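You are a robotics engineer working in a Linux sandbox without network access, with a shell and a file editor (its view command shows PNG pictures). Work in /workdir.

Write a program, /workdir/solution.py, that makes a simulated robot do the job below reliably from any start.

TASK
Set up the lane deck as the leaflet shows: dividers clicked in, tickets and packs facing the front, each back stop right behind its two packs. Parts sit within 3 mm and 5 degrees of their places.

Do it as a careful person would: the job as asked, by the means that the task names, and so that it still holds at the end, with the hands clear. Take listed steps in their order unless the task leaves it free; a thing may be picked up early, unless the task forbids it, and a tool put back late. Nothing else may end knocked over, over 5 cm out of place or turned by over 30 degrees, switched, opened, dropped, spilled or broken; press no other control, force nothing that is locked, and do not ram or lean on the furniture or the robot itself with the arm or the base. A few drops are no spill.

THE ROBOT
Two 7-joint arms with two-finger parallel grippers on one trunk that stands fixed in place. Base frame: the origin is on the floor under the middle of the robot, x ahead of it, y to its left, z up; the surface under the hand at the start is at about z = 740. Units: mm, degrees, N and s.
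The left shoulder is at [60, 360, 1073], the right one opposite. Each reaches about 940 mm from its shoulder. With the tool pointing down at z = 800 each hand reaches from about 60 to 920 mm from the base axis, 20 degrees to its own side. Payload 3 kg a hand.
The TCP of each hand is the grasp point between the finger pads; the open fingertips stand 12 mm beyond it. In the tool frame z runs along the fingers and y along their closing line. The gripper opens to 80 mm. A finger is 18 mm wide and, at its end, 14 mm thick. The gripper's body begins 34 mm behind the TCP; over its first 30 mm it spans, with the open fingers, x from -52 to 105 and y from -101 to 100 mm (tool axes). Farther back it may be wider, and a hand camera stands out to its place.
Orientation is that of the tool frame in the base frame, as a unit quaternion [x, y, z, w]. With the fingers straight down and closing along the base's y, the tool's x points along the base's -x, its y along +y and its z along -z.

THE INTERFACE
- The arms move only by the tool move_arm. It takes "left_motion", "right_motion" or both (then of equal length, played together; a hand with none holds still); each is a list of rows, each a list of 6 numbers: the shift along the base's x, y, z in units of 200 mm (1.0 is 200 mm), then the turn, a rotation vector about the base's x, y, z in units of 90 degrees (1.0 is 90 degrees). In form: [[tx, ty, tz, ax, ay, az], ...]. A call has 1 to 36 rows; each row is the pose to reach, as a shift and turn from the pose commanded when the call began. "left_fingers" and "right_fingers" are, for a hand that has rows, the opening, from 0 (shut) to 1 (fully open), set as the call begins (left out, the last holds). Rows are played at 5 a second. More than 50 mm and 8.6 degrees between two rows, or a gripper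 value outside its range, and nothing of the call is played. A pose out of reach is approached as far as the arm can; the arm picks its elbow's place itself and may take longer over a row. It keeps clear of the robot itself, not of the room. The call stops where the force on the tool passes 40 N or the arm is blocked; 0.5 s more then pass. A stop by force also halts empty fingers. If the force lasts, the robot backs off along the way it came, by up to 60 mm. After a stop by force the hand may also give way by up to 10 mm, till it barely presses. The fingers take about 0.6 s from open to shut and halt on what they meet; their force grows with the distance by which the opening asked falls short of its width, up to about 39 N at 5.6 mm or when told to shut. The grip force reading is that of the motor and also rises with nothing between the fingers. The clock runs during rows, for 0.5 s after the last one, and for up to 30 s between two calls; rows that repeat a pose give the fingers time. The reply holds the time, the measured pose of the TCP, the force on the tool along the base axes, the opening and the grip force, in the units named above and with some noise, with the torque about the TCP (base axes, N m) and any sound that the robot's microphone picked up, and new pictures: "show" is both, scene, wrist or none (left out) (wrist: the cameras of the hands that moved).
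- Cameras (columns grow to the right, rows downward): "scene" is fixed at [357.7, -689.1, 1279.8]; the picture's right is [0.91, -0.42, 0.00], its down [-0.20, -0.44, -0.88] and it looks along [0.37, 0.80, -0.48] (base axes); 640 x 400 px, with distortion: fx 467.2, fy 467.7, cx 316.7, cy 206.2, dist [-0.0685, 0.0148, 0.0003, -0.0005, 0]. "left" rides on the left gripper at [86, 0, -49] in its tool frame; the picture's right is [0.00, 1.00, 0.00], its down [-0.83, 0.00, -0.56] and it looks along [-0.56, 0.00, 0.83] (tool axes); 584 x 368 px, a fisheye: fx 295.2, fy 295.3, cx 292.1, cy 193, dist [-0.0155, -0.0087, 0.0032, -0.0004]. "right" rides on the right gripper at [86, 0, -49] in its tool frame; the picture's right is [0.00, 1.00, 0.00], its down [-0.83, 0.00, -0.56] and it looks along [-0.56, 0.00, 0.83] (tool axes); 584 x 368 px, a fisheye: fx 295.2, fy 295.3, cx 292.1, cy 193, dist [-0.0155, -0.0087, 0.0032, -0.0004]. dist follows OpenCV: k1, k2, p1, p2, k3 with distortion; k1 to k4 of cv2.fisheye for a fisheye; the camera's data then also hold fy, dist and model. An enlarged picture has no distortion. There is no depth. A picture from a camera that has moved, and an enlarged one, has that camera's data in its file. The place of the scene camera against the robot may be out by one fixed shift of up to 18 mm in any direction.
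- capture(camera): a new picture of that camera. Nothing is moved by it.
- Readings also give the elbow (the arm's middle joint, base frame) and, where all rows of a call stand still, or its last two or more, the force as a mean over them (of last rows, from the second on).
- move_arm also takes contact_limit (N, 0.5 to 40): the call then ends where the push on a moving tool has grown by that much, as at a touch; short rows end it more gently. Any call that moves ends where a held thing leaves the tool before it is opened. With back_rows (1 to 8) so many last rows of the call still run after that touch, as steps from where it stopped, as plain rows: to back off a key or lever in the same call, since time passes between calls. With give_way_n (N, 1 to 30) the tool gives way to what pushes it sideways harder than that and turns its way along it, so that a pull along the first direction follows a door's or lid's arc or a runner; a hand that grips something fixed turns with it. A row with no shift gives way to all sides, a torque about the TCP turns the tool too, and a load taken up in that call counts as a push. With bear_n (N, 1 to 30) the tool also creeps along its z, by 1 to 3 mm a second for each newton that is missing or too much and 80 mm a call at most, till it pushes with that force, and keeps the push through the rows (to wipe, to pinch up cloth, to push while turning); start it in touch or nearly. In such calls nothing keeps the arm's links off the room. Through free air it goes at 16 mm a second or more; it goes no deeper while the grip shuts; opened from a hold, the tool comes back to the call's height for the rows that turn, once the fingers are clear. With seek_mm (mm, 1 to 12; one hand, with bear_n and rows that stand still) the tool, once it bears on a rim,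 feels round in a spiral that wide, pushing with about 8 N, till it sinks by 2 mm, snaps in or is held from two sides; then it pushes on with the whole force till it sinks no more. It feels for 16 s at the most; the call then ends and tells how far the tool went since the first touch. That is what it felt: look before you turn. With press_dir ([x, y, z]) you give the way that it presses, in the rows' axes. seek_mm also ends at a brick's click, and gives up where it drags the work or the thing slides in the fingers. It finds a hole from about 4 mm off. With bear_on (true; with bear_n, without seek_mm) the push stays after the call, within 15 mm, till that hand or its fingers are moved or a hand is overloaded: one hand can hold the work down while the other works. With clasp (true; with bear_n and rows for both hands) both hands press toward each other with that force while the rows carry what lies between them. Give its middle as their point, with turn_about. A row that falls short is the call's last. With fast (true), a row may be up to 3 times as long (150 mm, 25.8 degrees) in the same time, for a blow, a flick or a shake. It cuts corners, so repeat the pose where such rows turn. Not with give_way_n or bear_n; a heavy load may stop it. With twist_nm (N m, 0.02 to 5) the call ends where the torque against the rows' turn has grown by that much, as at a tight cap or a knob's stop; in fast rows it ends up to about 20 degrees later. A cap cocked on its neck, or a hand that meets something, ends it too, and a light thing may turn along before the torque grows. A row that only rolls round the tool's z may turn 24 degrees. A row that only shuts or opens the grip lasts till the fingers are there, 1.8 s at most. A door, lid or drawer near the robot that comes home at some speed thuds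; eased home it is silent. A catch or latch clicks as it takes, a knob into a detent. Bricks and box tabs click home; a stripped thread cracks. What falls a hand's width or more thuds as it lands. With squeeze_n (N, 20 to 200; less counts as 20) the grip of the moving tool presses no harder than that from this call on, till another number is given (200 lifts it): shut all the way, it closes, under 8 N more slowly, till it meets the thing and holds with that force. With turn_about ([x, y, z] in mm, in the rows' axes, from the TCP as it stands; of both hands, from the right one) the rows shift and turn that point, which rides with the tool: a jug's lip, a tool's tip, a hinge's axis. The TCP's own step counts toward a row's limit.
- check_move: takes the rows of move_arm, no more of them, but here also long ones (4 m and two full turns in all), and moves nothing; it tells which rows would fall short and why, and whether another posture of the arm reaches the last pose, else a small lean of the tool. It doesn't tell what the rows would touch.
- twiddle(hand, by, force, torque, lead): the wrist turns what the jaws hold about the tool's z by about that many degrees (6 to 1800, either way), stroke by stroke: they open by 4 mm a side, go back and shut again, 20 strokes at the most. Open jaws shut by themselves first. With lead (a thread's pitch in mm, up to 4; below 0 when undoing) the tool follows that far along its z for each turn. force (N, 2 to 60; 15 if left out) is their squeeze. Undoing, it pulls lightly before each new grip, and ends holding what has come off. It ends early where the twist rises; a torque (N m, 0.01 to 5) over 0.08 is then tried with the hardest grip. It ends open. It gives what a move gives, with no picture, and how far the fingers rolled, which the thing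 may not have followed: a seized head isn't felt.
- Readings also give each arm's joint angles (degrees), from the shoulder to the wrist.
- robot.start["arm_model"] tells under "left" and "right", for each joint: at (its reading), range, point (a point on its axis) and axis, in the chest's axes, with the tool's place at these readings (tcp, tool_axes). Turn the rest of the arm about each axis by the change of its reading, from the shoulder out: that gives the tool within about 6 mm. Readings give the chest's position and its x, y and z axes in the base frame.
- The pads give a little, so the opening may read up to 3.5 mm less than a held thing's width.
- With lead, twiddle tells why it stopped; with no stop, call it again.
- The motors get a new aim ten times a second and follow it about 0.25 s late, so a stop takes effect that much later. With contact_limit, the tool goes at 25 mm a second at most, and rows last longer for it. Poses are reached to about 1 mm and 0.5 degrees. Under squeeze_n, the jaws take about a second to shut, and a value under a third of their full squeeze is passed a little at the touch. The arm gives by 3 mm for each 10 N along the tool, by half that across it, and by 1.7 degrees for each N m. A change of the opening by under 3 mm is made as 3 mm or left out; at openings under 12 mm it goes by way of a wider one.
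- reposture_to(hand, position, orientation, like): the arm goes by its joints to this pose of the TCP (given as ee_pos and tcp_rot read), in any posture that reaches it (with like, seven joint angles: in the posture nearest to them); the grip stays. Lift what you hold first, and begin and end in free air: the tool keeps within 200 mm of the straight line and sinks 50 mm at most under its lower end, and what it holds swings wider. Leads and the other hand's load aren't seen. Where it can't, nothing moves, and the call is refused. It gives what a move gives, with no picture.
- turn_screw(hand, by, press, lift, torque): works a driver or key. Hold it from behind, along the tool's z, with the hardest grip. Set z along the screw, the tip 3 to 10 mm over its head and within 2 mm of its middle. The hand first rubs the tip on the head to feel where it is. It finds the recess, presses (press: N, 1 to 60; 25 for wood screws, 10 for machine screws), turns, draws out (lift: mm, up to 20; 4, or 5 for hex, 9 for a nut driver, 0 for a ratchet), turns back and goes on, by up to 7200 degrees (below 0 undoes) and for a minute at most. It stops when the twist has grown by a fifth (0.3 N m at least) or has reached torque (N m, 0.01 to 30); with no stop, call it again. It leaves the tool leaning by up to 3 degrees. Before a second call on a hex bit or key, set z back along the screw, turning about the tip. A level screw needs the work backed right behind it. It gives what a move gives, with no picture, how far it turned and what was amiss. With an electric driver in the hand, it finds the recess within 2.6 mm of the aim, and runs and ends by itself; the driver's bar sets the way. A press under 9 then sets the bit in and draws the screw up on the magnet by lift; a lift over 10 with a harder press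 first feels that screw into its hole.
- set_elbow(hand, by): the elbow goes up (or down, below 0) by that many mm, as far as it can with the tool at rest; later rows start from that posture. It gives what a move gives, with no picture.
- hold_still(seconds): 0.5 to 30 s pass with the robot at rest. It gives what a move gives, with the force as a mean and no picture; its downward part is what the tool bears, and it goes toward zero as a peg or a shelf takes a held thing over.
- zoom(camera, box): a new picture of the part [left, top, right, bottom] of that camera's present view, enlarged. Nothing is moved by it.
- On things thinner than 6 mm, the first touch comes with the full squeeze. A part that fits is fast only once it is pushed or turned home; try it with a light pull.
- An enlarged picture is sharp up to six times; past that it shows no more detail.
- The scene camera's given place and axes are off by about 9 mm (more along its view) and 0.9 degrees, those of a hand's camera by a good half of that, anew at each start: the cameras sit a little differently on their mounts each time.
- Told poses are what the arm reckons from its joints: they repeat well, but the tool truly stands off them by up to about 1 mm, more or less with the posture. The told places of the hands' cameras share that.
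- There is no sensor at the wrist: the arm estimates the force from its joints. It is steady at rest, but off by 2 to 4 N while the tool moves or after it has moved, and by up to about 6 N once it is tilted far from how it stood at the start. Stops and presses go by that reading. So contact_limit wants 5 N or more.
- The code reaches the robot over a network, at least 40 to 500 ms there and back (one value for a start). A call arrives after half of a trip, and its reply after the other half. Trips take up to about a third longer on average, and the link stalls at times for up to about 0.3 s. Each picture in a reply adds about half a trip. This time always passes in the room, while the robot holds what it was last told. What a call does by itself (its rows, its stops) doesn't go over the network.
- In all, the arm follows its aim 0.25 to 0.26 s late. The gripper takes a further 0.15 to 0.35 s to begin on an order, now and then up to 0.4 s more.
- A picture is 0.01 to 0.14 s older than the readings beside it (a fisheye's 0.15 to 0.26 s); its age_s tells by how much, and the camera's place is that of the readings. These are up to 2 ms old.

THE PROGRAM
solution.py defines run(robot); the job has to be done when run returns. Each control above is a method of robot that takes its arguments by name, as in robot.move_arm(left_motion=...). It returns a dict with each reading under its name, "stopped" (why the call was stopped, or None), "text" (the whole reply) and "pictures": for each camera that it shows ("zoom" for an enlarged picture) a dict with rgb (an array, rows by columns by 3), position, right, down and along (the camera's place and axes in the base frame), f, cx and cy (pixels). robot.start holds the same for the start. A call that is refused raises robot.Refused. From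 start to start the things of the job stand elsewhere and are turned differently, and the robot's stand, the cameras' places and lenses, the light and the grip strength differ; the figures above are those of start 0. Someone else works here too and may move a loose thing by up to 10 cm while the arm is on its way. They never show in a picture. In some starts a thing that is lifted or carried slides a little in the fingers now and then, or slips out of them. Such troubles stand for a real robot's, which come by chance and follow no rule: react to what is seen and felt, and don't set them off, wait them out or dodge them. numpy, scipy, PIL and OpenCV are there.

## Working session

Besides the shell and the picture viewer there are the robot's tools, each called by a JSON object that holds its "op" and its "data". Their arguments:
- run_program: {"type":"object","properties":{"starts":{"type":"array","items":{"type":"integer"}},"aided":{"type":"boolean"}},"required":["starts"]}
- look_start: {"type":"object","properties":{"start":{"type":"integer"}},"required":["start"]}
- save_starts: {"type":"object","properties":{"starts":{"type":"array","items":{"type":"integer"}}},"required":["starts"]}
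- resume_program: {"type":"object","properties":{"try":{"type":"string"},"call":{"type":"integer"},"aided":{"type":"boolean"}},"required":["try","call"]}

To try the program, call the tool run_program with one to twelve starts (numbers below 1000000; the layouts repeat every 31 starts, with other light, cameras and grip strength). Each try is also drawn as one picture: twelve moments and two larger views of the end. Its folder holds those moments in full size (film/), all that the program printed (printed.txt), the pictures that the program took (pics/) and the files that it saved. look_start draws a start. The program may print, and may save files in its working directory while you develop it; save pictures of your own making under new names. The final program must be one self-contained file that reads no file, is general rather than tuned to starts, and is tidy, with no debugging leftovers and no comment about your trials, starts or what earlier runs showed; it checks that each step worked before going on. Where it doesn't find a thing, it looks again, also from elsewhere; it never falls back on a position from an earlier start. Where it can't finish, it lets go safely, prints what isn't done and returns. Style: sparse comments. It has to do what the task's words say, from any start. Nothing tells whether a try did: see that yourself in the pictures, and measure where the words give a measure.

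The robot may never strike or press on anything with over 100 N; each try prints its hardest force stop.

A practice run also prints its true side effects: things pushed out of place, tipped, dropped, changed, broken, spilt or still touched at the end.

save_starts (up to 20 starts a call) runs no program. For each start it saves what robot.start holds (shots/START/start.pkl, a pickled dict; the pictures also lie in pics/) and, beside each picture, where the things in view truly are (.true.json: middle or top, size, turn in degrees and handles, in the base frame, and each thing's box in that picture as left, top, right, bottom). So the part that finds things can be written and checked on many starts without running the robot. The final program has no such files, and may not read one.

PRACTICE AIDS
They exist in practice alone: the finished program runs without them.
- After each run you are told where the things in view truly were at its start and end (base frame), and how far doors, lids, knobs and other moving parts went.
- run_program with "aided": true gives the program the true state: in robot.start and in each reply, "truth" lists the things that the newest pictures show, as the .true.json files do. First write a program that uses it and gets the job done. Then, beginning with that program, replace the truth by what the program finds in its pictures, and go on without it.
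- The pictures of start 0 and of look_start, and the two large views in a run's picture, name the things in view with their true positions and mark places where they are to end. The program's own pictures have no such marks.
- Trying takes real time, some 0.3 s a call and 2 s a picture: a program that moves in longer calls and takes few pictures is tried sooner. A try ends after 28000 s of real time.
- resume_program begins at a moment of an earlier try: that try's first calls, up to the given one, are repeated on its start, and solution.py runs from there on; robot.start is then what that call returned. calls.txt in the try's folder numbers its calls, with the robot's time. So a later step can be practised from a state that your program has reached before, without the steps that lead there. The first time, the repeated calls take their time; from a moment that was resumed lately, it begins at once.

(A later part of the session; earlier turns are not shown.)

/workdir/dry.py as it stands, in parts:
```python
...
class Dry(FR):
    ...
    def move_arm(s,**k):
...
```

```bash
cd /workdir && ls runs/019_start47 runs/019_start47/film && tail -n 22 runs/019_start47/calls.txt | cut -c1-420
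```

```text
runs/019_start47:
calls.txt
film
film.png
pics
printed.txt
rec.pkl
solution.py

runs/019_start47/film:
00_0s.png
01_31s.png
02_73s.png
03_120s.png
04_151s.png
05_213s.png
06_276s.png
07_386s.png
08_483s.png
09_598s.png
10_825s.png
11_880s.png
348 820.1 s move_arm
349 820.5 s zoom
350 825.2 s move_arm
351 825.5 s capture
352 830.7 s move_arm
353 833.8 s move_arm
354 834.9 s move_arm
355 837.0 s move_arm
356 839.1 s move_arm
357 845.6 s move_arm
358 848.1 s move_arm
359 850.5 s move_arm
360 853.0 s move_arm
361 855.5 s move_arm
362 858.1 s move_arm
363 860.7 s move_arm
364 862.5 s move_arm
365 867.9 s move_arm
366 871.3 s move_arm
367 873.0 s move_arm
368 876.4 s move_arm
369 880.2 s move_arm
```

```bash
cd /workdir && cat src/b2_view.py src/b3_search.py
```

```text
# ---------------------------------------------------------------- seeing

# Hue from, hue to, least and most saturation.
TINTS = {"blue": (208, 247, 0.33, 1.0), "violet": (249, 300, 0.25, 1.0), "green": (80, 160, 0.24, 1.0),
         "orange": (8, 31, 0.36, 1.0), "deep orange": (8, 28.5, 0.55, 1.0), "wood": (27.5, 44, 0.25, 0.66)}


class Thing:
    def __init__(self, kind, colour, pose):
        self.kind, self.colour, self.pose = kind, colour, pose
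        self.place, self.clicked = None, False

    @property
    def tint(self):
        return "deep orange" if self.kind is FENCE and self.colour == "orange" else self.colour

    @property
    def solid(self):
        return POUCHES[self.colour] if self.kind is PACK else self.kind.shape, self.pose

    @property
    def bulk(self):
        return self.kind.bulk, self.pose

    @property
    def middle(self):
        return carry(self.pose, self.kind.shape.middle)

    @property
    def upright(self):
        return self.pose[2, 2] > 0.9

    def corners(self, margin=0.0):
        points = carry(self.pose, self.kind.shape.corners)
        return (points[:, None] + box(*[(-margin, margin)] * 3)).reshape(-1, 3)

    def moved(self, pose):
        return Thing(self.kind, self.colour, pose)

    def flips(self):
        """The thing, and the three half turns of it that fill the same room."""
        middle = shift(*self.kind.shape.middle)
        return [self.moved(self.pose @ middle @ turn(*axis) @ inv(middle))
                for axis in ((0, 0, 0), (0, 0, 180), (180, 0, 0), (0, 180, 0))]

    def ways(self):
        """The half turns that count as the same."""
        return self.flips()[:2] if self.kind is STOP else [self]

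    def lowered(self, floor):
        return self.moved(shift(z=floor - self.corners()[:, 2].min()) @ self.pose)

    def __str__(self):
        return f"{self.colour} {self.kind.name}" if self.colour in LANES else self.kind.name


class View:
    """A picture from a hand's camera; hands lists the grippers' solids at that moment."""

    def __init__(self, picture, hand, hands=()):
        self.picture, self.hand, self.hands = picture, hand, list(hands)
        self.told = told_pose(picture)
        self.nudge = np.zeros(6)
        self.size = np.array(picture["rgb"].shape[1::-1])
        rgb = cv2.GaussianBlur(picture["rgb"].astype(np.float32), (0, 0), 0.7)
        few = rgb[::4, ::4].reshape(-1, 3)
        plain = few[(np.ptp(few, axis=1) < 0.2 * few.max(1)) & (few.max(1) > 50) & (few.max(1) < 235)]
        grey = np.median(plain, axis=0) if len(plain) > 300 else np.ones(3)
        self.rgb = rgb * (grey.mean() / grey).astype(np.float32)
        self.masks = {}

    @property
    def pose(self):
        return self.told @ twist(self.hand.skew + self.nudge)

    def project(self, points):
        return lens(self.picture, carry(inv(self.pose), points))

    def shows(self, points, border=3.0):
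        uv = self.project(points)
        inside = ((uv > border) & (uv < self.size - 1 - border)).all(-1)
        ahead = unit(carry(inv(self.pose), points))[..., 2]
        return inside & (ahead > (0.56 if self.picture.get("model") == "fisheye" else 0.2))

    def sample(self, image, points):
        uv = self.project(points).astype(np.float32)
        flat = uv.reshape(len(uv), -1, 2)
        values = cv2.remap(image, flat[..., 0], flat[..., 1], cv2.INTER_LINEAR, borderMode=cv2.BORDER_REPLICATE)
        return values.reshape(uv.shape[:-1] + image.shape[2:])

    def scale(self, points):
        """Pixels for each mm at these points."""
        local = carry(inv(self.pose), points)
        far = np.linalg.norm(local, axis=-1) if self.picture.get("model") == "fisheye" else local[..., 2]
        return self.picture["f"] / np.maximum(far, 10.0)

    def hidden(self, points, solids, grown=1.0):
        return hidden(self.pose[:3, 3], points, [*solids, *self.hands], grown)

    def mask(self, tint):
        if tint not in self.masks:
            h, s, v = cv2.split(cv2.cvtColor(self.rgb / 255, cv2.COLOR_RGB2HSV))
            if tint == "white":
                floor = cv2.medianBlur(cv2.resize(np.uint8(np.clip(v, 0, 1) * 255), None, fx=0.25, fy=0.25), 45)
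                found = (s < 0.2) & (v * 255 > 1.13 * cv2.resize(floor, tuple(self.size)))
            elif tint == "pale":
                found = s < 0.25
            else:
                low, high, pale, deep = TINTS[tint]
                found = (h > low) & (h < high) & (s > pale) & (s <= deep) & (s * v > 0.045)
            self.masks[tint] = found.astype(np.float32)
        return self.masks[tint]

    def paint(self, solid):
        image = np.zeros(self.size[::-1], np.uint8)
        shape, pose = solid
        for number, piece in enumerate(shape.pieces):
            points = carry(pose, np.vstack([piece, shape.point[shape.piece == number]]))
            if carry(inv(self.pose), points)[:, 2].min() > 10.0:
                uv = np.clip(self.project(points), -2e3, 2e3)
                cv2.fillConvexPoly(image, cv2.convexHull(np.int32(uv * 8)), 1, shift=3)
        return image > 0

    def edges(self, points, runs, outs, reach, tint):
        """Seeks the picture's edges beside model edges.

        Gives for each the normal of the plane through the camera and the edge found (camera axes),
        whether one was found, and whether the tint covers both sides, which hides it.
        """
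        across = unit(np.cross(runs, points - self.pose[:3, 3]))
        across *= np.where((across * outs).sum(1) < 0, -1.0, 1.0)[:, None]
        scale = self.scale(points)
        pitch = np.maximum(reach / 16.0, 0.35 / scale)
        steps = np.arange(-24, 25)[None, :] * pitch[:, None]
        grid = (points[:, None, None] + steps[:, :, None, None] * across[:, None, None]
                + np.linspace(-0.4, 0.4, 5)[None, None, :, None] * runs[:, None, None])
        blur = max(1.0, 0.8 / np.median(pitch * scale))
        slope = gaussian_filter1d(self.sample(self.rgb, grid).mean(2), blur, axis=1, order=1)
        strength = slope.mean(2) if tint == "hole" else np.sqrt((slope ** 2).mean(2))
        score, merged = strength * blur, np.zeros(len(points), bool)
        if tint in TINTS or tint == "white":
            share = self.sample(self.mask(tint), grid).mean(2)
            fall = -gaussian_filter1d(share, 2 * blur, axis=1, order=1) * 5 * blur
            score = score * np.clip(fall, 0, 1) * (fall > 0.3)
            merged = share[:, 16:40].mean(1) > 0.9
        limit = np.maximum(reach, 2.5 / scale)[:, None]
        score = np.where(np.abs(steps) <= limit, score * (1 - 0.4 * (steps / limit) ** 2), 0.0)
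        rows = np.arange(len(points))
        best = score[:, 3:-3].argmax(1) + 3
        found = score[rows, best] > 1.5
        best += strength[rows[:, None], best[:, None] + np.arange(-2, 3)].argmax(1) - 2
        a, b, c = (strength[rows, best + k] for k in (-1, 0, 1))
        found &= (b >= a) & (b >= c)
        offset = steps[rows, best] + pitch * np.clip(0.5 * (a - c) / (a - 2 * b + c - 1e-9), -1, 1)
        back = inv(self.pose)
        normal = unit(np.cross(runs @ back[:3, :3].T, carry(back, points + offset[:, None] * across)))
        return normal, found, merged


def outline(view, thing, solids, creases=False):
    """The model edges of a thing that should show in a view."""
    shape, pose = thing.solid
    eye = carry(inv(pose), view.pose[:3, 3])
    sight = unit(eye - shape.point)
    one, other = (sight * shape.one).sum(1), (sight * shape.other).sum(1)
    keep = (one > 0) != (other > 0)
    if creases:
        keep |= (one > 0.15) & (other > 0.15) & ((shape.one * shape.other).sum(1) < 0.5)
    keep &= np.linalg.norm(np.cross(unit(shape.run), sight), axis=1) > 0.25
    x, y, z = shape.point.T
    for side, left, right, low, high in thing.kind.prints if thing.kind is PACK else ():
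        keep &= ~((y / side > 0.5) & (x > left - 6) & (x < right + 6) & (z > low - 2) & (z < high + 2))
    index = np.nonzero(keep)[0]
    index = index[~shape.crossed(eye, shape.point[index], 2.0, 0.05, shape.piece[index])]
    points = carry(pose, shape.point[index])
    return index[view.shows(points) & ~view.hidden(points, solids)]


def measure(thing, views, solids, reach, tint):
    """For each view: model points, planes that they should lie in, spread, and edges in view."""
    shape, turned = thing.solid[0], thing.pose[:3, :3].T
    rough = np.where(shape.piece == 1, min(thing.kind.rough, 0.4), thing.kind.rough)
    marks = []
    for view in views:
        index = outline(view, thing, solids, creases=tint is None)
        if len(index):
            points = carry(thing.pose, shape.point[index])
            outs = (shape.one[index] + shape.other[index]) @ turned
            normal, found, merged = view.edges(points, shape.run[index] @ turned, outs, reach, tint)
            spread = np.hypot(rough[index], 0.4 / view.scale(points))
            marks.append((inv(view.pose), shape.point[index][found], normal[found], spread[found],
                          (found | ~merged).sum()))
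    return marks


def misfit(marks, pose):
    return np.concatenate([np.zeros(0)] + [(carry(back @ pose, points) * normal).sum(1) / spread
                                           for back, points, normal, spread, _ in marks])


def fit(thing, views, freedom, reaches, solids=(), pivot=None):
    """Fits a thing's outline to the views; gives it, and the share of its outline that matches.

    freedom: spread of shifts and turns along the axes of pivot (by default, the base's at its middle).
    """
    tint = None if thing.kind is STOP else thing.tint
    pivot = shift(*thing.middle) if pivot is None else pivot
    local, freedom = inv(pivot) @ thing.pose, np.array(freedom, float)
    x, marks = np.zeros(6), []
    for reach in reaches:
        marks = measure(thing, views, solids, reach, tint)
        if sum(len(mark[1]) for mark in marks) < 6:
            return thing, 0.0
        loose = max(1.0, reach / (8 * np.median(np.concatenate([mark[3] for mark in marks]))))
        x = solve(lambda v: (misfit(marks, pivot @ twist(v) @ local) / loose, 2 * v / freedom), x, 1)
        thing = thing.moved(pivot @ twist(x) @ local)
    matched = np.exp(-0.5 * (misfit(marks, thing.pose) / 3.0) ** 2).sum()
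    return thing, matched / max(sum(mark[4] for mark in marks), 15)


def spot(views, pose, marks, span, yaws=(0.0,), solids=()):
    """Slides and turns a pattern of dark-to-light edges over its plane; gives the best pose and its match."""
    cell, best = 2.0, (0.0, pose)
    n = (np.array(span) / cell).astype(int)
    sides = [np.rint((marks[:, :2] + side * 2.0 * marks[:, 6:8]) / cell).astype(int) for side in (-1, 1)]
    edge = np.abs(sides).max((0, 1))
    xs, ys = (np.arange(-m, m + 1) * cell for m in n + edge)
    lights = [np.log(view.rgb.mean(2) + 8) for view in views]
    free = [~view.hidden(carry(pose, marks[:, :3]), solids) if solids else np.ones(len(marks), bool) for view in views]
    for yaw in yaws:
        frame, score = pose @ turn(z=yaw), np.zeros(2 * n + 1, np.float32)
        for z in np.unique(marks[:, 2]):
            cells = carry(frame, np.stack(np.meshgrid(xs, ys, [z], indexing="ij"), -1)[:, :, 0])
            for view, light, usable in zip(views, lights, free):
                plan = np.where(view.shows(cells), view.sample(light, cells), np.nan)
                for k in np.nonzero(usable & (marks[:, 2] == z))[0]:
                    dark, bright = (plan[i:i + len(score), j:j + score.shape[1]] for i, j in (s[k] + edge for s in sides))
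                    score += np.fmin(np.fmax(bright - dark, 0.0), 0.25)
        match = score.max() / (0.25 * max(np.sum(free), 10))
        if match > best[0]:
            best = (match, frame @ shift(*(np.unravel_index(score.argmax(), score.shape) - n) * cell))
    return best[1], best[0]


def rim_marks(view, deck, reach, solids):
    """Rim points found in a view, the planes that they should lie in, their spread, and the rims in view."""
    points = carry(deck, RIMS[:, :3])
    rims = RIMS[view.shows(points) & ~view.hidden(points, solids, 2.0)]
    if not len(rims):
        return np.zeros((0, 3)), np.zeros((0, 3)), np.zeros(0), 0
    points = carry(deck, rims[:, :3])
    normal, found, _ = view.edges(points, rims[:, 3:6] @ deck[:3, :3].T, rims[:, 6:9] @ deck[:3, :3].T, reach, "hole")
    return rims[found, :3], normal[found], np.hypot(0.15, 0.3 / view.scale(points[found])), len(rims)


def rim_misfit(camera, deck, marks):
    return (carry(inv(camera) @ deck, marks[0]) * marks[1]).sum(1) / marks[2]


SKEW = np.array([4.0, 4.0, 4.0, 0.5, 0.5, 0.5])
WOBBLE = np.array([0.3, 0.3, 0.3, 0.05, 0.05, 0.05])


def register(views, deck, reaches, solids=(), loose=(3.0, 3.0, 0.01, 1.0), wobble=WOBBLE, hands=()):
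    """Fits the deck's pose, each view's own small error and, for the given hands, the camera's mounting.

    Gives the deck's pose and the share of the rims in view that match.
    """
    first = 4 + 6 * len(hands)
    spread = np.r_[loose, np.tile(SKEW, len(hands)), np.tile(wobble, len(views))]
    x = np.r_[np.zeros(4), np.ravel([hand.skew for hand in hands]), np.ravel([view.nudge for view in views])]

    def apply(v):
        for hand, skew in zip(hands, v[4:first].reshape(-1, 6)):
            hand.skew = skew
        for view, nudge in zip(views, v[first:].reshape(-1, 6)):
            view.nudge = nudge
        return deck @ shift(*v[:3]) @ turn(z=v[3])

    def errors(v):
        pose = apply(v)
        return np.concatenate([rim_misfit(view.pose, pose, mark) for view, mark in zip(views, marks)])

    for reach in reaches:
        pose = apply(x)
        marks = [rim_marks(view, pose, reach, solids) for view in views]
        x = solve(lambda v: (errors(v) / max(1.0, reach / 1.2), 2 * v / spread), x, 2)
    return apply(x), (np.abs(errors(x)) < 3.5).sum() / max(sum(mark[3] for mark in marks), 20)


def calibrate(views, deck):
    """Finds the deck's pose together with the mounting errors of the cameras that took the views."""
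    good = []
    for view in views:
        seen = spot([view], deck, RIMS, (30, 30), (-3, -1.5, 0, 1.5, 3))[0]
        error = inv(view.pose) @ deck @ inv(seen) @ view.pose
        view.nudge = np.r_[error[:3, 3], rotvec(error)]
        if register([view], deck, (4, 2.5, 1.5, 1.2), loose=[0.01] * 4, wobble=4 * SKEW)[1] > 0.75:
            good.append(view)
    hands = list({view.hand for view in views})
    if any(sum(view.hand is hand for view in good) < 3 for hand in hands):
        raise Trouble("the deck's holes do not show in the pictures")
    return register(good, deck, (1.2, 1.2), loose=(30.0, 30.0, 0.7, 10.0), hands=hands)[0]


# ---------------------------------------------------------------- searching

LEVEL = (12.0, 12.0, 0.01, 0.01, 0.01, 12.0)
FREE = (12.0, 12.0, 12.0, 15.0, 15.0, 15.0)


def distances(mask):
    return cv2.distanceTransform(np.uint8(~mask), cv2.DIST_L2, 3)


def opened(mask, reach):
    """A mask without its thin strokes."""
    return distances(distances(~mask) > reach) <= reach


def best_views(thing, views):
    """The views that show a thing, without the distant ones."""
    views = sorted((view for view in views if view.shows(thing.corners()).mean() > 0.5),
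                   key=lambda view: -view.scale(thing.middle))
    return views[:3] + [view for view in views[3:] if view.scale(thing.middle) > 0.8 * views[0].scale(thing.middle)]


def patches(view, thing, scale):
    """Where a thing's tint shows, with the prints on it filled in."""
    mask = view.mask(thing.tint) > 0
    return mask | ~opened(~mask, thing.kind.bridge * scale) if thing.kind.bridge else mask


def filled(thing, views, solids):
    """The share of a thing's body that shows its tint; a stop need only be pale."""
    points, shown = carry(thing.pose, thing.kind.probes + thing.kind.shape.middle), []
    for view in views:
        mask = view.mask("pale") if thing.kind is STOP else patches(view, thing, view.scale(thing.middle))
        shown += list(view.sample(np.float32(mask), points)[view.shows(points) & ~view.hidden(points, solids)])
    return sum(shown) / max(len(shown), 8)


def print_match(thing, views, solids):
    """How well the white prints lie where they should, from -1 to 1."""
    kind, total, weights = thing.kind, 0.0, 0.0
    x, z = np.mgrid[-18:18.1:2.0, 0.2 * kind.height:0.82 * kind.height:2.0].reshape(2, -1)
    for view in views if kind.prints else ():
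        facing = unit(carry(inv(thing.pose), view.pose[:3, 3]) - kind.shape.middle)[1]
        y = np.sign(facing) * abs(kind.prints[0][0])
        points = carry(thing.pose, np.c_[x, np.full(len(x), y), z])
        seen = view.shows(points) & ~view.hidden(points, solids)
        due = np.any([(side == y) & (x >= a) & (x <= b) & (z >= c) & (z <= d) for side, a, b, c, d in kind.prints], 0)
        plain = view.sample(np.float32(opened(view.mask(thing.colour) > 0, 0.9 * view.scale(thing.middle))), points)
        weight = max(abs(facing) - 0.25, 0.0) ** 2 * min(view.scale(thing.middle), 1.5) * seen / len(x)
        total += weight @ (2 * np.abs(plain - due) - 1)
        weights += weight.sum()
    return total / max(weights, 0.05)


def fit_any_way(thing, views, freedom, reaches, solids, pivot=None):
    """As fit, for that half turn of the thing which the views show; without clear signs, the thing as it is."""
    tried = []
    for number, flip in enumerate(thing.flips()):
        flip, support = fit(flip, views, freedom, reaches, solids, pivot)
        rating = support + print_match(flip, views, solids) + 0.015 * (number == 0) + 0.3 * flip.upright
        tried.append((rating, flip, support))
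    return max(tried, key=lambda entry: entry[0])[1:]


def best_fit(fitter, guesses, *args):
    """Fits the first guess, and the others too if it matches only in part."""
    thing, support = fitter(guesses[0], *args)
    if support > 0.85 or len(guesses) == 1:
        return thing, support
    other = max((fitter(guess, *args) for guess in guesses[1:]), key=lambda entry: entry[1])
    return other if other[1] > support + 0.1 else (thing, support)


def overlap(one, other):
    points = carry(inv(other.pose) @ one.pose, one.kind.probes + one.kind.shape.middle)
    return (other.kind.shape.depth(points) < 1.0).mean() > 0.2


class Hull:
    """For each cell of a box of room, how well all views agree that a tint is there."""

    CELL = 4.0

    def __init__(self, views, low, high):
        self.views, self.low = views, np.array(low, float)
        axes = [np.arange(a, b, self.CELL, dtype=np.float32) for a, b in zip(low, high)]
        cells = np.stack(np.meshgrid(*axes, indexing="ij"), -1)
        self.shape = cells.shape[:3]
        cells = cells.reshape(len(cells), -1, 3)
        self.maps = [np.where(view.shows(cells)[..., None], view.project(cells), -9).astype(np.float32)
                     for view in views]
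        self.count = np.maximum(2.0, sum(uv[..., 0] > 0 for uv in self.maps))

    def agreement(self, sort, known):
        total = 0.0
        for view, uv in zip(self.views, self.maps):
            scale = view.scale(view.pose[:3, 3] + view.pose[:3, 2] * (TABLE_Z - view.pose[2, 3]) / view.pose[2, 2])
            image = np.clip(1.0 - distances(patches(view, sort, scale)) / (3.0 * scale), -2.0, 1.0).astype(np.float32)
            for other in ("blue", *LANES):
                image[(view.mask(other) > 0) & (image < -0.3)] = -0.3
            for solid in [thing.solid for thing in known] + view.hands:
                image[view.paint(solid)] = 0.0
            total = total + cv2.remap(image, uv, None, cv2.INTER_LINEAR)
        return (total / self.count).reshape(self.shape).astype(np.float32)

    def guesses(self, sort, known, floor, most):
        """Poses that lie within the tint: resting on the floor, or any at all if floor is None."""
        kind, volume = sort.kind, self.agreement(sort, known)
        if floor is None:
            turns = [turn(z=yaw) @ turn(x=roll) @ turn(y=pitch) for roll in range(0, 180, 15)
                     for yaw in range(0, 180, 12) for pitch in range(0, 180, 30)]
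        else:
            turns = [turn(z=yaw) @ turn(x=roll) for roll in kind.rests for yaw in range(0, 180, 5)]
        margin = int(np.linalg.norm(kind.probes, axis=1).max() / self.CELL) + 2
        padded = np.pad(volume, margin, constant_values=-1.0)
        padded[:, :, margin - 1] = padded[:, :, margin]
        strides = np.array(padded.strides) // padded.itemsize
        cells = np.argwhere(volume > max(0.25, np.partition(volume.ravel(), -4000)[-4000] if floor is None else 0))
        found = []
        for T in turns:
            pose, some = T @ shift(*-kind.shape.middle), cells
            if floor is not None:
                pose = sort.moved(pose).lowered(floor).pose
                some = cells[cells[:, 2] == round((carry(pose, kind.shape.middle)[2] - self.low[2]) / self.CELL)]
            steps = np.rint(carry(T, kind.probes) / self.CELL).astype(int) @ strides
            score = padded.ravel()[((some + margin) @ strides)[:, None] + steps].mean(1)
            found += [(score[i], self.low + some[i] * self.CELL, T, pose)
                      for i in np.argsort(-score)[:3 if floor is None else 40]]
        chosen = []
        for score, middle, T, pose in sorted(found, key=lambda entry: -entry[0]):
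            if score < 0.15 or len(chosen) == most:
                break
            if all(np.linalg.norm(middle - at) > (50 if kind is RACK else 14) or np.abs(np.diag(T.T @ U)).min() < 0.94 for at, U, _ in chosen):
                chosen.append((middle, T, sort.moved(shift(*middle * [1, 1, floor is None]) @ pose)))
        return [thing for _, _, thing in chosen]

    def seek(self, sort, known, fixed, wanted, floor=TABLE_Z, least=0.3):
        """Finds up to the wanted number of things of a sort besides the known ones; fixed solids may hide them."""
        found, freedom = [], FREE if floor is None else LEVEL
        while len(found) < wanted:
            solids = [thing.solid for thing in known + found] + fixed
            tried = []
            for guess in self.guesses(sort, known + found, floor, 4 + 3 * (wanted - len(found)) + 8 * (floor is None)):
                views = best_views(guess, self.views)
                thing, support = (fit_any_way if sort.kind is PACK else fit)(guess, views, freedom, (8, 5, 3), solids)
                if clearance(thing.solid, fixed) > -4.0:
                    tried.append((support * filled(thing, views, solids), thing, views))
            before = len(found)
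            for support, thing, views in sorted(tried, key=lambda entry: -entry[0]):
                if support > least and len(found) < wanted and not any(overlap(thing, other) for other in known + found):
                    found.append(fit_any_way(thing, views, freedom, (4, 2), solids)[0])
            if len(found) == before:
                break
        return found
```

```bash
cd /workdir && cat > solution.py <<'EOF'
import numpy as np
from scipy.spatial.transform import Rotation
def run(robot):
    s=robot.start
    print({k:v for k,v in s.items() if k not in ('pictures','arm_model')})
    r=robot.hold_still(seconds=0.5)
    print(r['text'])
    p=np.array(r['right_ee_pos'])
    for tgt in ([578,110,883],[578,60,883],[578,0,883]):
        d=(np.array(tgt)-p)/200
        c=robot.check_move(right_motion=[[*d,0,0,0]])
        print(tgt,c['text'])
EOF
```

```text
(no output)
```

{"op": "resume_program", "data": {"try": "019_start47", "call": 357}}

```text
start 47: the program ran to its end; ended at 848 s after 4 calls; force stops 0; side effects: ld pack11 is still touched; picture: runs/020_start47/film.png
truly, at the start (base frame, mm): aloe price fence middle [850.0, 396.0, 766.0], turned -69.0 degrees; back stop middle [852.0, 278.0, 788.0], turned -69.0 degrees; aloe mini wipes pack middle [572.0, -92.0, 768.0], turned -87.0 degrees; aloe mini wipes pack middle [719.0, -274.0, 768.0], turned -75.0 degrees; peach price fence middle [888.0, 410.0, 766.0], turned -69.0 degrees; back stop middle [890.0, 293.0, 788.0], turned -69.0 degrees; peach mini wipes pack middle [667.0, -111.0, 768.0], turned -61.0 degrees; peach mini wipes pack middle [545.0, -242.0, 768.0], turned -113.0 degrees; violet price fence middle [813.0, 381.0, 766.0], turned -69.0 degrees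; back stop middle [927.0, 307.0, 788.0], turned -69.0 degrees; violet mini wipes pack middle [737.0, -97.0, 768.0], turned -98.0 degrees; violet mini wipes pack middle [647.0, -272.0, 768.0], turned -78.0 degrees; lane divider middle [632.0, 300.0, 745.0], turned 82.0 degrees; lane divider middle [618.0, 364.0, 766.0], turned -89.0 degrees; lane divider middle [642.0, 406.0, 766.0], turned -91.0 degrees; lane divider middle [684.0, 484.0, 745.0], turned 80.0 degrees
truly, at the end (base frame, mm): aloe price fence middle [555.0, 190.0, 778.0], turned -90.0 degrees; back stop middle [776.0, 280.0, 788.0], turned -69.0 degrees; aloe mini wipes pack middle [572.0, -92.0, 768.0], turned -87.0 degrees; aloe mini wipes pack middle [719.0, -274.0, 768.0], turned -75.0 degrees; peach price fence middle [555.0, 110.0, 778.0], turned -90.0 degrees; back stop middle [816.0, 295.0, 788.0], turned -69.0 degrees; peach mini wipes pack middle [629.0, -142.0, 753.0], turned -61.0 degrees; peach mini wipes pack middle [580.0, 13.0, 863.0], turned -91.0 degrees; violet price fence middle [556.0, 30.0, 778.0], turned -90.0 degrees; back stop middle [851.0, 308.0, 788.0], turned -69.0 degrees; violet mini wipes pack middle [578.0, 31.0, 796.0], turned -90.0 degrees; violet mini wipes pack middle [647.0, -272.0, 768.0], turned -78.0 degrees; lane divider middle [624.0, 230.0, 784.0], turned -90.0 degrees; lane divider middle [624.0, -10.0, 784.0], turned -90.0 degrees; lane divider middle [624.0, 70.0, 784.0], turned -90.0 degrees; lane divider middle [624.0, 150.0, 784.0], turned -90.0 degrees
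oint 1 at its end (1 is at the shoulder); short by 19.0 mm and 0.0 degrees)\nright joints allow a turn about the tool's z of: [130.0, -190.0]\nchest position: [0.1, -0.0, 1073.0]\nchest axes: [[1.0, 0.0001, 0.0], [-0.0001, 1.0, 0.0001], [0.0, -0.0001, 1.0]]", 'time_s': 845.6, 'left_ee_pos': [409.9, 469.9, 1049.8], 'left_tcp_rot': [0.261, 0.965, -0.001, -0.001], 'left_contact_force': [-1.6, -1.3, 1.4], 'left_wrist_torque': [0.1, -0.01, -0.1], 'left_finger_gap': 0.5, 'left_gripper_force': 0.2, 'left_joint angles': [-72.0, -47.9, 49.5, 149.9, 36.7, 70.3, -78.3], 'left_elbow': [58.0, 152.0, 1324.9], 'right_ee_pos': [580.0, 11.2, 882.6], 'right_tcp_rot': [-0.697, 0.705, -0.094, -0.09], 'right_contact_force': [1.8, 0.2, -2.6], 'right_wrist_torque': [-0.07, 0.08, -0.24], 'right_finger_gap': 25.8, 'right_gripper_force': 18.4, 'right_joint angles': [163.5, -81.9, -92.7, 92.8, -86.0, 101.4, -13.8], 'right_elbow': [383.9, -369.9, 1114.0], 'right hand out of reach, approached as far as the arm can': 'row 20 (row 20: joint 1 at its end (1 is at the shoulder); short by 19.0 mm and 0.0 degrees)', "right joints allow a turn about the tool's z of": [130.0, -190.0], 'chest position': [0.1, -0.0, 1073.0], 'chest axes': [[1.0, 0.0001, 0.0], [-0.0001, 1.0, 0.0001], [0.0, -0.0001, 1.0]]}
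time_s: 847.0
left_ee_pos: [409.9, 470.0, 1049.7]
left_tcp_rot: [0.261, 0.965, -0.001, -0.001]
left_contact_force: [-1.5, -1.3, 1.3]
left_mean force: [-1.52, -1.24, 1.31]
left_wrist_torque: [0.1, -0.01, -0.1]
left_finger_gap: 0.5
left_gripper_force: 0.0
left_joint angles: [-72.0, -47.9, 49.5, 149.9, 36.7, 70.3, -78.3]
left_elbow: [58.0, 152.0, 1324.9]
right_ee_pos: [579.9, 11.4, 882.8]
right_tcp_rot: [-0.697, 0.705, -0.094, -0.09]
right_contact_force: [1.9, 0.1, -2.1]
right_mean force: [1.95, 0.23, -2.14]
right_wrist_torque: [-0.04, 0.07, -0.26]
right_finger_gap: 25.8
right_gripper_force: 18.3
right_joint angles: [163.5, -81.9, -92.7, 92.8, -85.9, 101.4, -13.8]
right_elbow: [383.9, -369.9, 1114.0]
chest position: [0.1, 0.1, 1073.0]
chest axes: [[1.0, 0.0, 0.0], [0.0, 1.0, 0.0], [0.0, 0.0, 1.0]]
[578, 110, 883] right hand would fall short: row 1 (row 1: joint 1 at its end (1 is at the shoulder); short by 99.0 mm and 0.0 degrees; another posture of the arm reaches the last pose)
[578, 60, 883] right hand would fall short: row 1 (row 1: joint 1 at its end (1 is at the shoulder); short by 49.0 mm and 0.0 degrees; another posture of the arm reaches the last pose)
[578, 0, 883] every row is in reach
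```

```bash
cd /workdir && cat > solution.py <<'EOF'
import numpy as np
from scipy.spatial.transform import Rotation
def show(tag,r,s):
    print(tag,s,r['time_s'],r[s+'_ee_pos'],r[s+'_joint angles'],r[s+'_elbow'],r['stopped'],{k:v for k,v in r.items() if 'elbow' in k and not k.endswith('_elbow')})
def run(robot):
    r=robot.hold_still(seconds=0.5)
    for s in ('left','right'):
        show('before',r,s)
        for i in range(2):
            try:
                r=robot.set_elbow(hand=s,by=300)
                show('elbow',r,s)
            except robot.Refused as e: print('refused',e)
    r=robot.move_arm(right_motion=[[0,0,0.2*k,0,0,0] for k in (1,2,3)])
    show('up',r,'right')
    try:
        r=robot.reposture_to(hand='right',position=r['right_ee_pos'],orientation=r['right_tcp_rot'],like=[35,10,0,110,0,70,-40])
        show('repost',r,'right')
    except robot.Refused as e: print('refused',e)
    r=robot.set_elbow(hand='right',by=300)
    show('elbow',r,'right')
    r=robot.set_elbow(hand='right',by=300)
    show('elbow',r,'right')
EOF
```

```text
(no output)
```

{"op": "resume_program", "data": {"try": "019_start47", "call": 357}}

```text
start 47: the program ran to its end; ended at 862 s after 9 calls; force stops 0; side effects: ld pack11 is still touched; picture: runs/021_start47/film.png
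truly, at the start (base frame, mm): aloe price fence middle [850.0, 396.0, 766.0], turned -69.0 degrees; back stop middle [852.0, 278.0, 788.0], turned -69.0 degrees; aloe mini wipes pack middle [572.0, -92.0, 768.0], turned -87.0 degrees; aloe mini wipes pack middle [719.0, -274.0, 768.0], turned -75.0 degrees; peach price fence middle [888.0, 410.0, 766.0], turned -69.0 degrees; back stop middle [890.0, 293.0, 788.0], turned -69.0 degrees; peach mini wipes pack middle [667.0, -111.0, 768.0], turned -61.0 degrees; peach mini wipes pack middle [545.0, -242.0, 768.0], turned -113.0 degrees; violet price fence middle [813.0, 381.0, 766.0], turned -69.0 degrees; back stop middle [927.0, 307.0, 788.0], turned -69.0 degrees; violet mini wipes pack middle [737.0, -97.0, 768.0], turned -98.0 degrees; violet mini wipes pack middle [647.0, -272.0, 768.0], turned -78.0 degrees; lane divider middle [632.0, 300.0, 745.0], turned 82.0 degrees; lane divider middle [618.0, 364.0, 766.0], turned -89.0 degrees; lane divider middle [642.0, 406.0, 766.0], turned -91.0 degrees; lane divider middle [684.0, 484.0, 745.0], turned 80.0 degrees
truly, at the end (base frame, mm): aloe price fence middle [555.0, 190.0, 778.0], turned -90.0 degrees; back stop middle [776.0, 280.0, 788.0], turned -69.0 degrees; aloe mini wipes pack middle [572.0, -92.0, 768.0], turned -87.0 degrees; aloe mini wipes pack middle [719.0, -274.0, 768.0], turned -75.0 degrees; peach price fence middle [555.0, 110.0, 778.0], turned -90.0 degrees; back stop middle [816.0, 295.0, 788.0], turned -69.0 degrees; peach mini wipes pack middle [629.0, -142.0, 753.0], turned -61.0 degrees; peach mini wipes pack middle [581.0, 12.0, 923.0], turned -90.0 degrees; violet price fence middle [556.0, 30.0, 778.0], turned -90.0 degrees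; back stop middle [851.0, 308.0, 788.0], turned -69.0 degrees; violet mini wipes pack middle [578.0, 31.0, 796.0], turned -90.0 degrees; violet mini wipes pack middle [647.0, -272.0, 768.0], turned -78.0 degrees; lane divider middle [624.0, 230.0, 784.0], turned -90.0 degrees; lane divider middle [624.0, -10.0, 784.0], turned -90.0 degrees; lane divider middle [624.0, 70.0, 784.0], turned -90.0 degrees; lane divider middle [624.0, 150.0, 784.0], turned -90.0 degrees
before left 847.0 [409.9, 470.0, 1049.7] [-72.0, -47.9, 49.5, 149.9, 36.7, 70.3, -78.3] [58.0, 152.0, 1324.9] None {}
elbow left 848.8 [409.6, 470.3, 1049.6] [-40.5, -33.3, 22.0, 152.0, 13.6, 60.1, -58.9] [-3.0, 266.0, 1378.9] None {}
elbow left 850.2 [409.7, 470.4, 1049.9] [-27.3, -31.4, 9.4, 152.2, 5.7, 59.0, -52.3] [-18.0, 303.8, 1385.0] None {}
before right 850.2 [579.5, 11.8, 883.2] [163.5, -81.9, -92.6, 92.8, -85.9, 101.4, -13.8] [383.9, -369.9, 1114.0] None {}
elbow right 851.4 [579.5, 11.7, 883.2] [163.5, -81.9, -92.6, 92.8, -85.9, 101.4, -13.8] [383.9, -369.9, 1114.0] None {}
elbow right 852.5 [579.5, 11.7, 883.2] [163.5, -81.9, -92.6, 92.8, -85.9, 101.4, -13.8] [383.9, -369.9, 1114.0] None {}
up right 853.9 [580.5, 10.7, 943.2] [163.6, -73.6, -92.3, 91.3, -77.9, 101.7, -15.5] [374.9, -366.9, 1159.0] None {}
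repost right 859.0 [580.2, 10.5, 942.9] [40.7, 28.4, -2.6, 96.8, -11.9, 64.6, -45.1] [231.1, -217.9, 1312.0] None {}
elbow right 860.2 [580.6, 10.8, 943.0] [40.8, 28.4, -2.6, 96.6, -11.9, 64.7, -45.2] [231.0, -217.1, 1312.1] None {}
elbow right 861.4 [580.6, 10.8, 943.0] [40.8, 28.4, -2.6, 96.6, -11.9, 64.7, -45.2] [231.0, -217.1, 1312.1] None {}
```

```bash
cd /workdir && cat runs/021_start47/printed.txt
```

```text
before left 847.0 [409.9, 470.0, 1049.7] [-72.0, -47.9, 49.5, 149.9, 36.7, 70.3, -78.3] [58.0, 152.0, 1324.9] None {}
elbow left 848.8 [409.6, 470.3, 1049.6] [-40.5, -33.3, 22.0, 152.0, 13.6, 60.1, -58.9] [-3.0, 266.0, 1378.9] None {}
elbow left 850.2 [409.7, 470.4, 1049.9] [-27.3, -31.4, 9.4, 152.2, 5.7, 59.0, -52.3] [-18.0, 303.8, 1385.0] None {}
before right 850.2 [579.5, 11.8, 883.2] [163.5, -81.9, -92.6, 92.8, -85.9, 101.4, -13.8] [383.9, -369.9, 1114.0] None {}
elbow right 851.4 [579.5, 11.7, 883.2] [163.5, -81.9, -92.6, 92.8, -85.9, 101.4, -13.8] [383.9, -369.9, 1114.0] None {}
elbow right 852.5 [579.5, 11.7, 883.2] [163.5, -81.9, -92.6, 92.8, -85.9, 101.4, -13.8] [383.9, -369.9, 1114.0] None {}
up right 853.9 [580.5, 10.7, 943.2] [163.6, -73.6, -92.3, 91.3, -77.9, 101.7, -15.5] [374.9, -366.9, 1159.0] None {}
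repost right 859.0 [580.2, 10.5, 942.9] [40.7, 28.4, -2.6, 96.8, -11.9, 64.6, -45.1] [231.1, -217.9, 1312.0] None {}
elbow right 860.2 [580.6, 10.8, 943.0] [40.8, 28.4, -2.6, 96.6, -11.9, 64.7, -45.2] [231.0, -217.1, 1312.1] None {}
elbow right 861.4 [580.6, 10.8, 943.0] [40.8, 28.4, -2.6, 96.6, -11.9, 64.7, -45.2] [231.0, -217.1, 1312.1] None {}
```

```bash
cd /workdir && grep -n "CHECK\|^pick\|put_down\|^insert\|inspect" runs/019_start37/printed.txt | tail -n 42 | cut -c1-200
```

```text
116:pick <orange price fence [813.8 325.8 766. ] h-78 u1.00> <orange price fence [-68.   0.  10.] h-90 u1.00> t=341
120:insert left <orange price fence [-68.   0.  10.] h-90 u1.00> t=362
122:      inspect views[62, 63] [ 0.3 -0.4  0.8  0.2  0.3  0.1] 0.83 ERR [-0.5  1.  -0.3] y-0.4 tilt0
124:      inspect views[64, 65] [ 0.1  0.4 -0.1  0.5  0.3  0. ] 0.77 ERR [-0.3  1.6 -0. ] y0.1 tilt0
127:  CHECK orange price fence 0.0 0.0 0.0 0.0 seated
128:pick <green price fence [774.4 317.6 766. ] h-78 u1.00> <green price fence [-68.  80.  10.] h-90 u1.00> t=386
132:insert left <green price fence [-68.  80.  10.] h-90 u1.00> t=407
134:      inspect views[70, 71] [-0.6 -0.1  0.3  0.4  0.9  0.2] 0.9 ERR [-0.4  1.6 -0.2] y0.3 tilt0
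136:      inspect views[72, 73] [ 0.3  0.5 -0.7  0.8 -0.7  0.4] 0.85 ERR [-0.6  2.  -0.4] y0.6 tilt1
138:      inspect views[74, 75] [-0.2  0.3 -0.1  0.2  0.3 -0.1] 0.89 ERR [-0.2  1.1  0.2] y0.1 tilt1
141:  CHECK green price fence 0.0 0.0 0.0 0.0 seated
142:pick <violet pack [ 597.3 -204.4  768. ] h-113 u1.00> <violet pack [-46. -80.  28.] h-90 u1.00> t=431
146:insert right <violet pack [-46. -80.  28.] h-90 u1.00> t=452
148:      inspect views[80, 81] [ 0.5  0.4  0.8  0.1 -0.1 -0.1] 0.75 ERR [-0.2  0.9  0.4] y-0.6 tilt0
152:  CHECK violet pack 0.2 1.4 3.0 0.8 NOT SEATED
156:    CHECK violet pack 1.0 -0.0 1.6 0.9 seated
157:pick <orange pack [ 688.1 -223.7  768. ] h-96 u1.00> <orange pack [-46.   0.  28.] h-90 u1.00> t=491
161:insert right <orange pack [-46.   0.  28.] h-90 u1.00> t=510
163:      inspect views[88, 89] [-0.1  0.6  0.4 -0.   0.  -0.5] 0.84 ERR [-0.  -0.5  0.1] y-1.1 tilt0
167:  CHECK orange pack 0.5 0.3 1.3 1.1 seated
168:pick <green pack [ 488.2 -114.9  768. ] h-113 u1.00> <green pack [-46.  80.  28.] h-90 u1.00> t=540
172:insert right <green pack [-46.  80.  28.] h-90 u1.00> t=560
174:      inspect views[94, 95] [ 0.5  0.2  0.   0.1  0.1 -0. ] 0.86 ERR [ 0.   0.7 -0.3] y-0.7 tilt0
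179:  CHECK green pack 1.4 -0.5 0.8 0.7 seated
180:pick <violet pack [ 615.2 -339.   768. ] h-57 u1.00> <violet pack [-18. -80.  28.] h-90 u1.00> t=585
184:put_down right <violet pack [-18. -80.  28.] h-90 u1.00> t=608
186:pick <violet pack [ 600. -280.  768.] h180 u1.00> <violet pack [-18. -80.  28.] h-90 u1.00> t=626
190:put_down right <violet pack [-18. -80.  28.] h-90 u1.00> t=649
192:pick <violet pack [ 600. -240.  768.] h90 u1.00> <violet pack [-18. -80.  28.] h-90 u1.00> t=667
196:put_down right <violet pack [-18. -80.  28.] h-90 u1.00> t=688
198:pick <violet pack [ 640. -240.  768.] h90 u1.00> <violet pack [-18. -80.  28.] h-90 u1.00> t=704
202:put_down right <violet pack [-18. -80.  28.] h-90 u1.00> t=726
204:pick <violet pack [ 600. -240.  768.] h180 u1.00> <violet pack [-18. -80.  28.] h-90 u1.00> t=744
208:put_down right <violet pack [-18. -80.  28.] h-90 u1.00> t=766
210:pick <violet pack [ 640. -240.  768.] h-90 u1.00> <violet pack [-18. -80.  28.] h-90 u1.00> t=785
214:put_down right <violet pack [-18. -80.  28.] h-90 u1.00> t=806
216:pick <violet pack [ 640. -240.  768.] h-135 u1.00> <violet pack [-18. -80.  28.] h-90 u1.00> t=822
220:put_down right <violet pack [-18. -80.  28.] h-90 u1.00> t=844
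222:pick <violet pack [ 600. -320.  768.] h-135 u1.00> <violet pack [-18. -80.  28.] h-90 u1.00> t=860
226:put_down right <violet pack [-18. -80.  28.] h-90 u1.00> t=881
228:pick <violet pack [ 600. -360.  768.] h-135 u1.00> <violet pack [-18. -80.  28.] h-90 u1.00> t=897
232:put_down right <violet pack [-18. -80.  28.] h-90 u1.00> t=918
```

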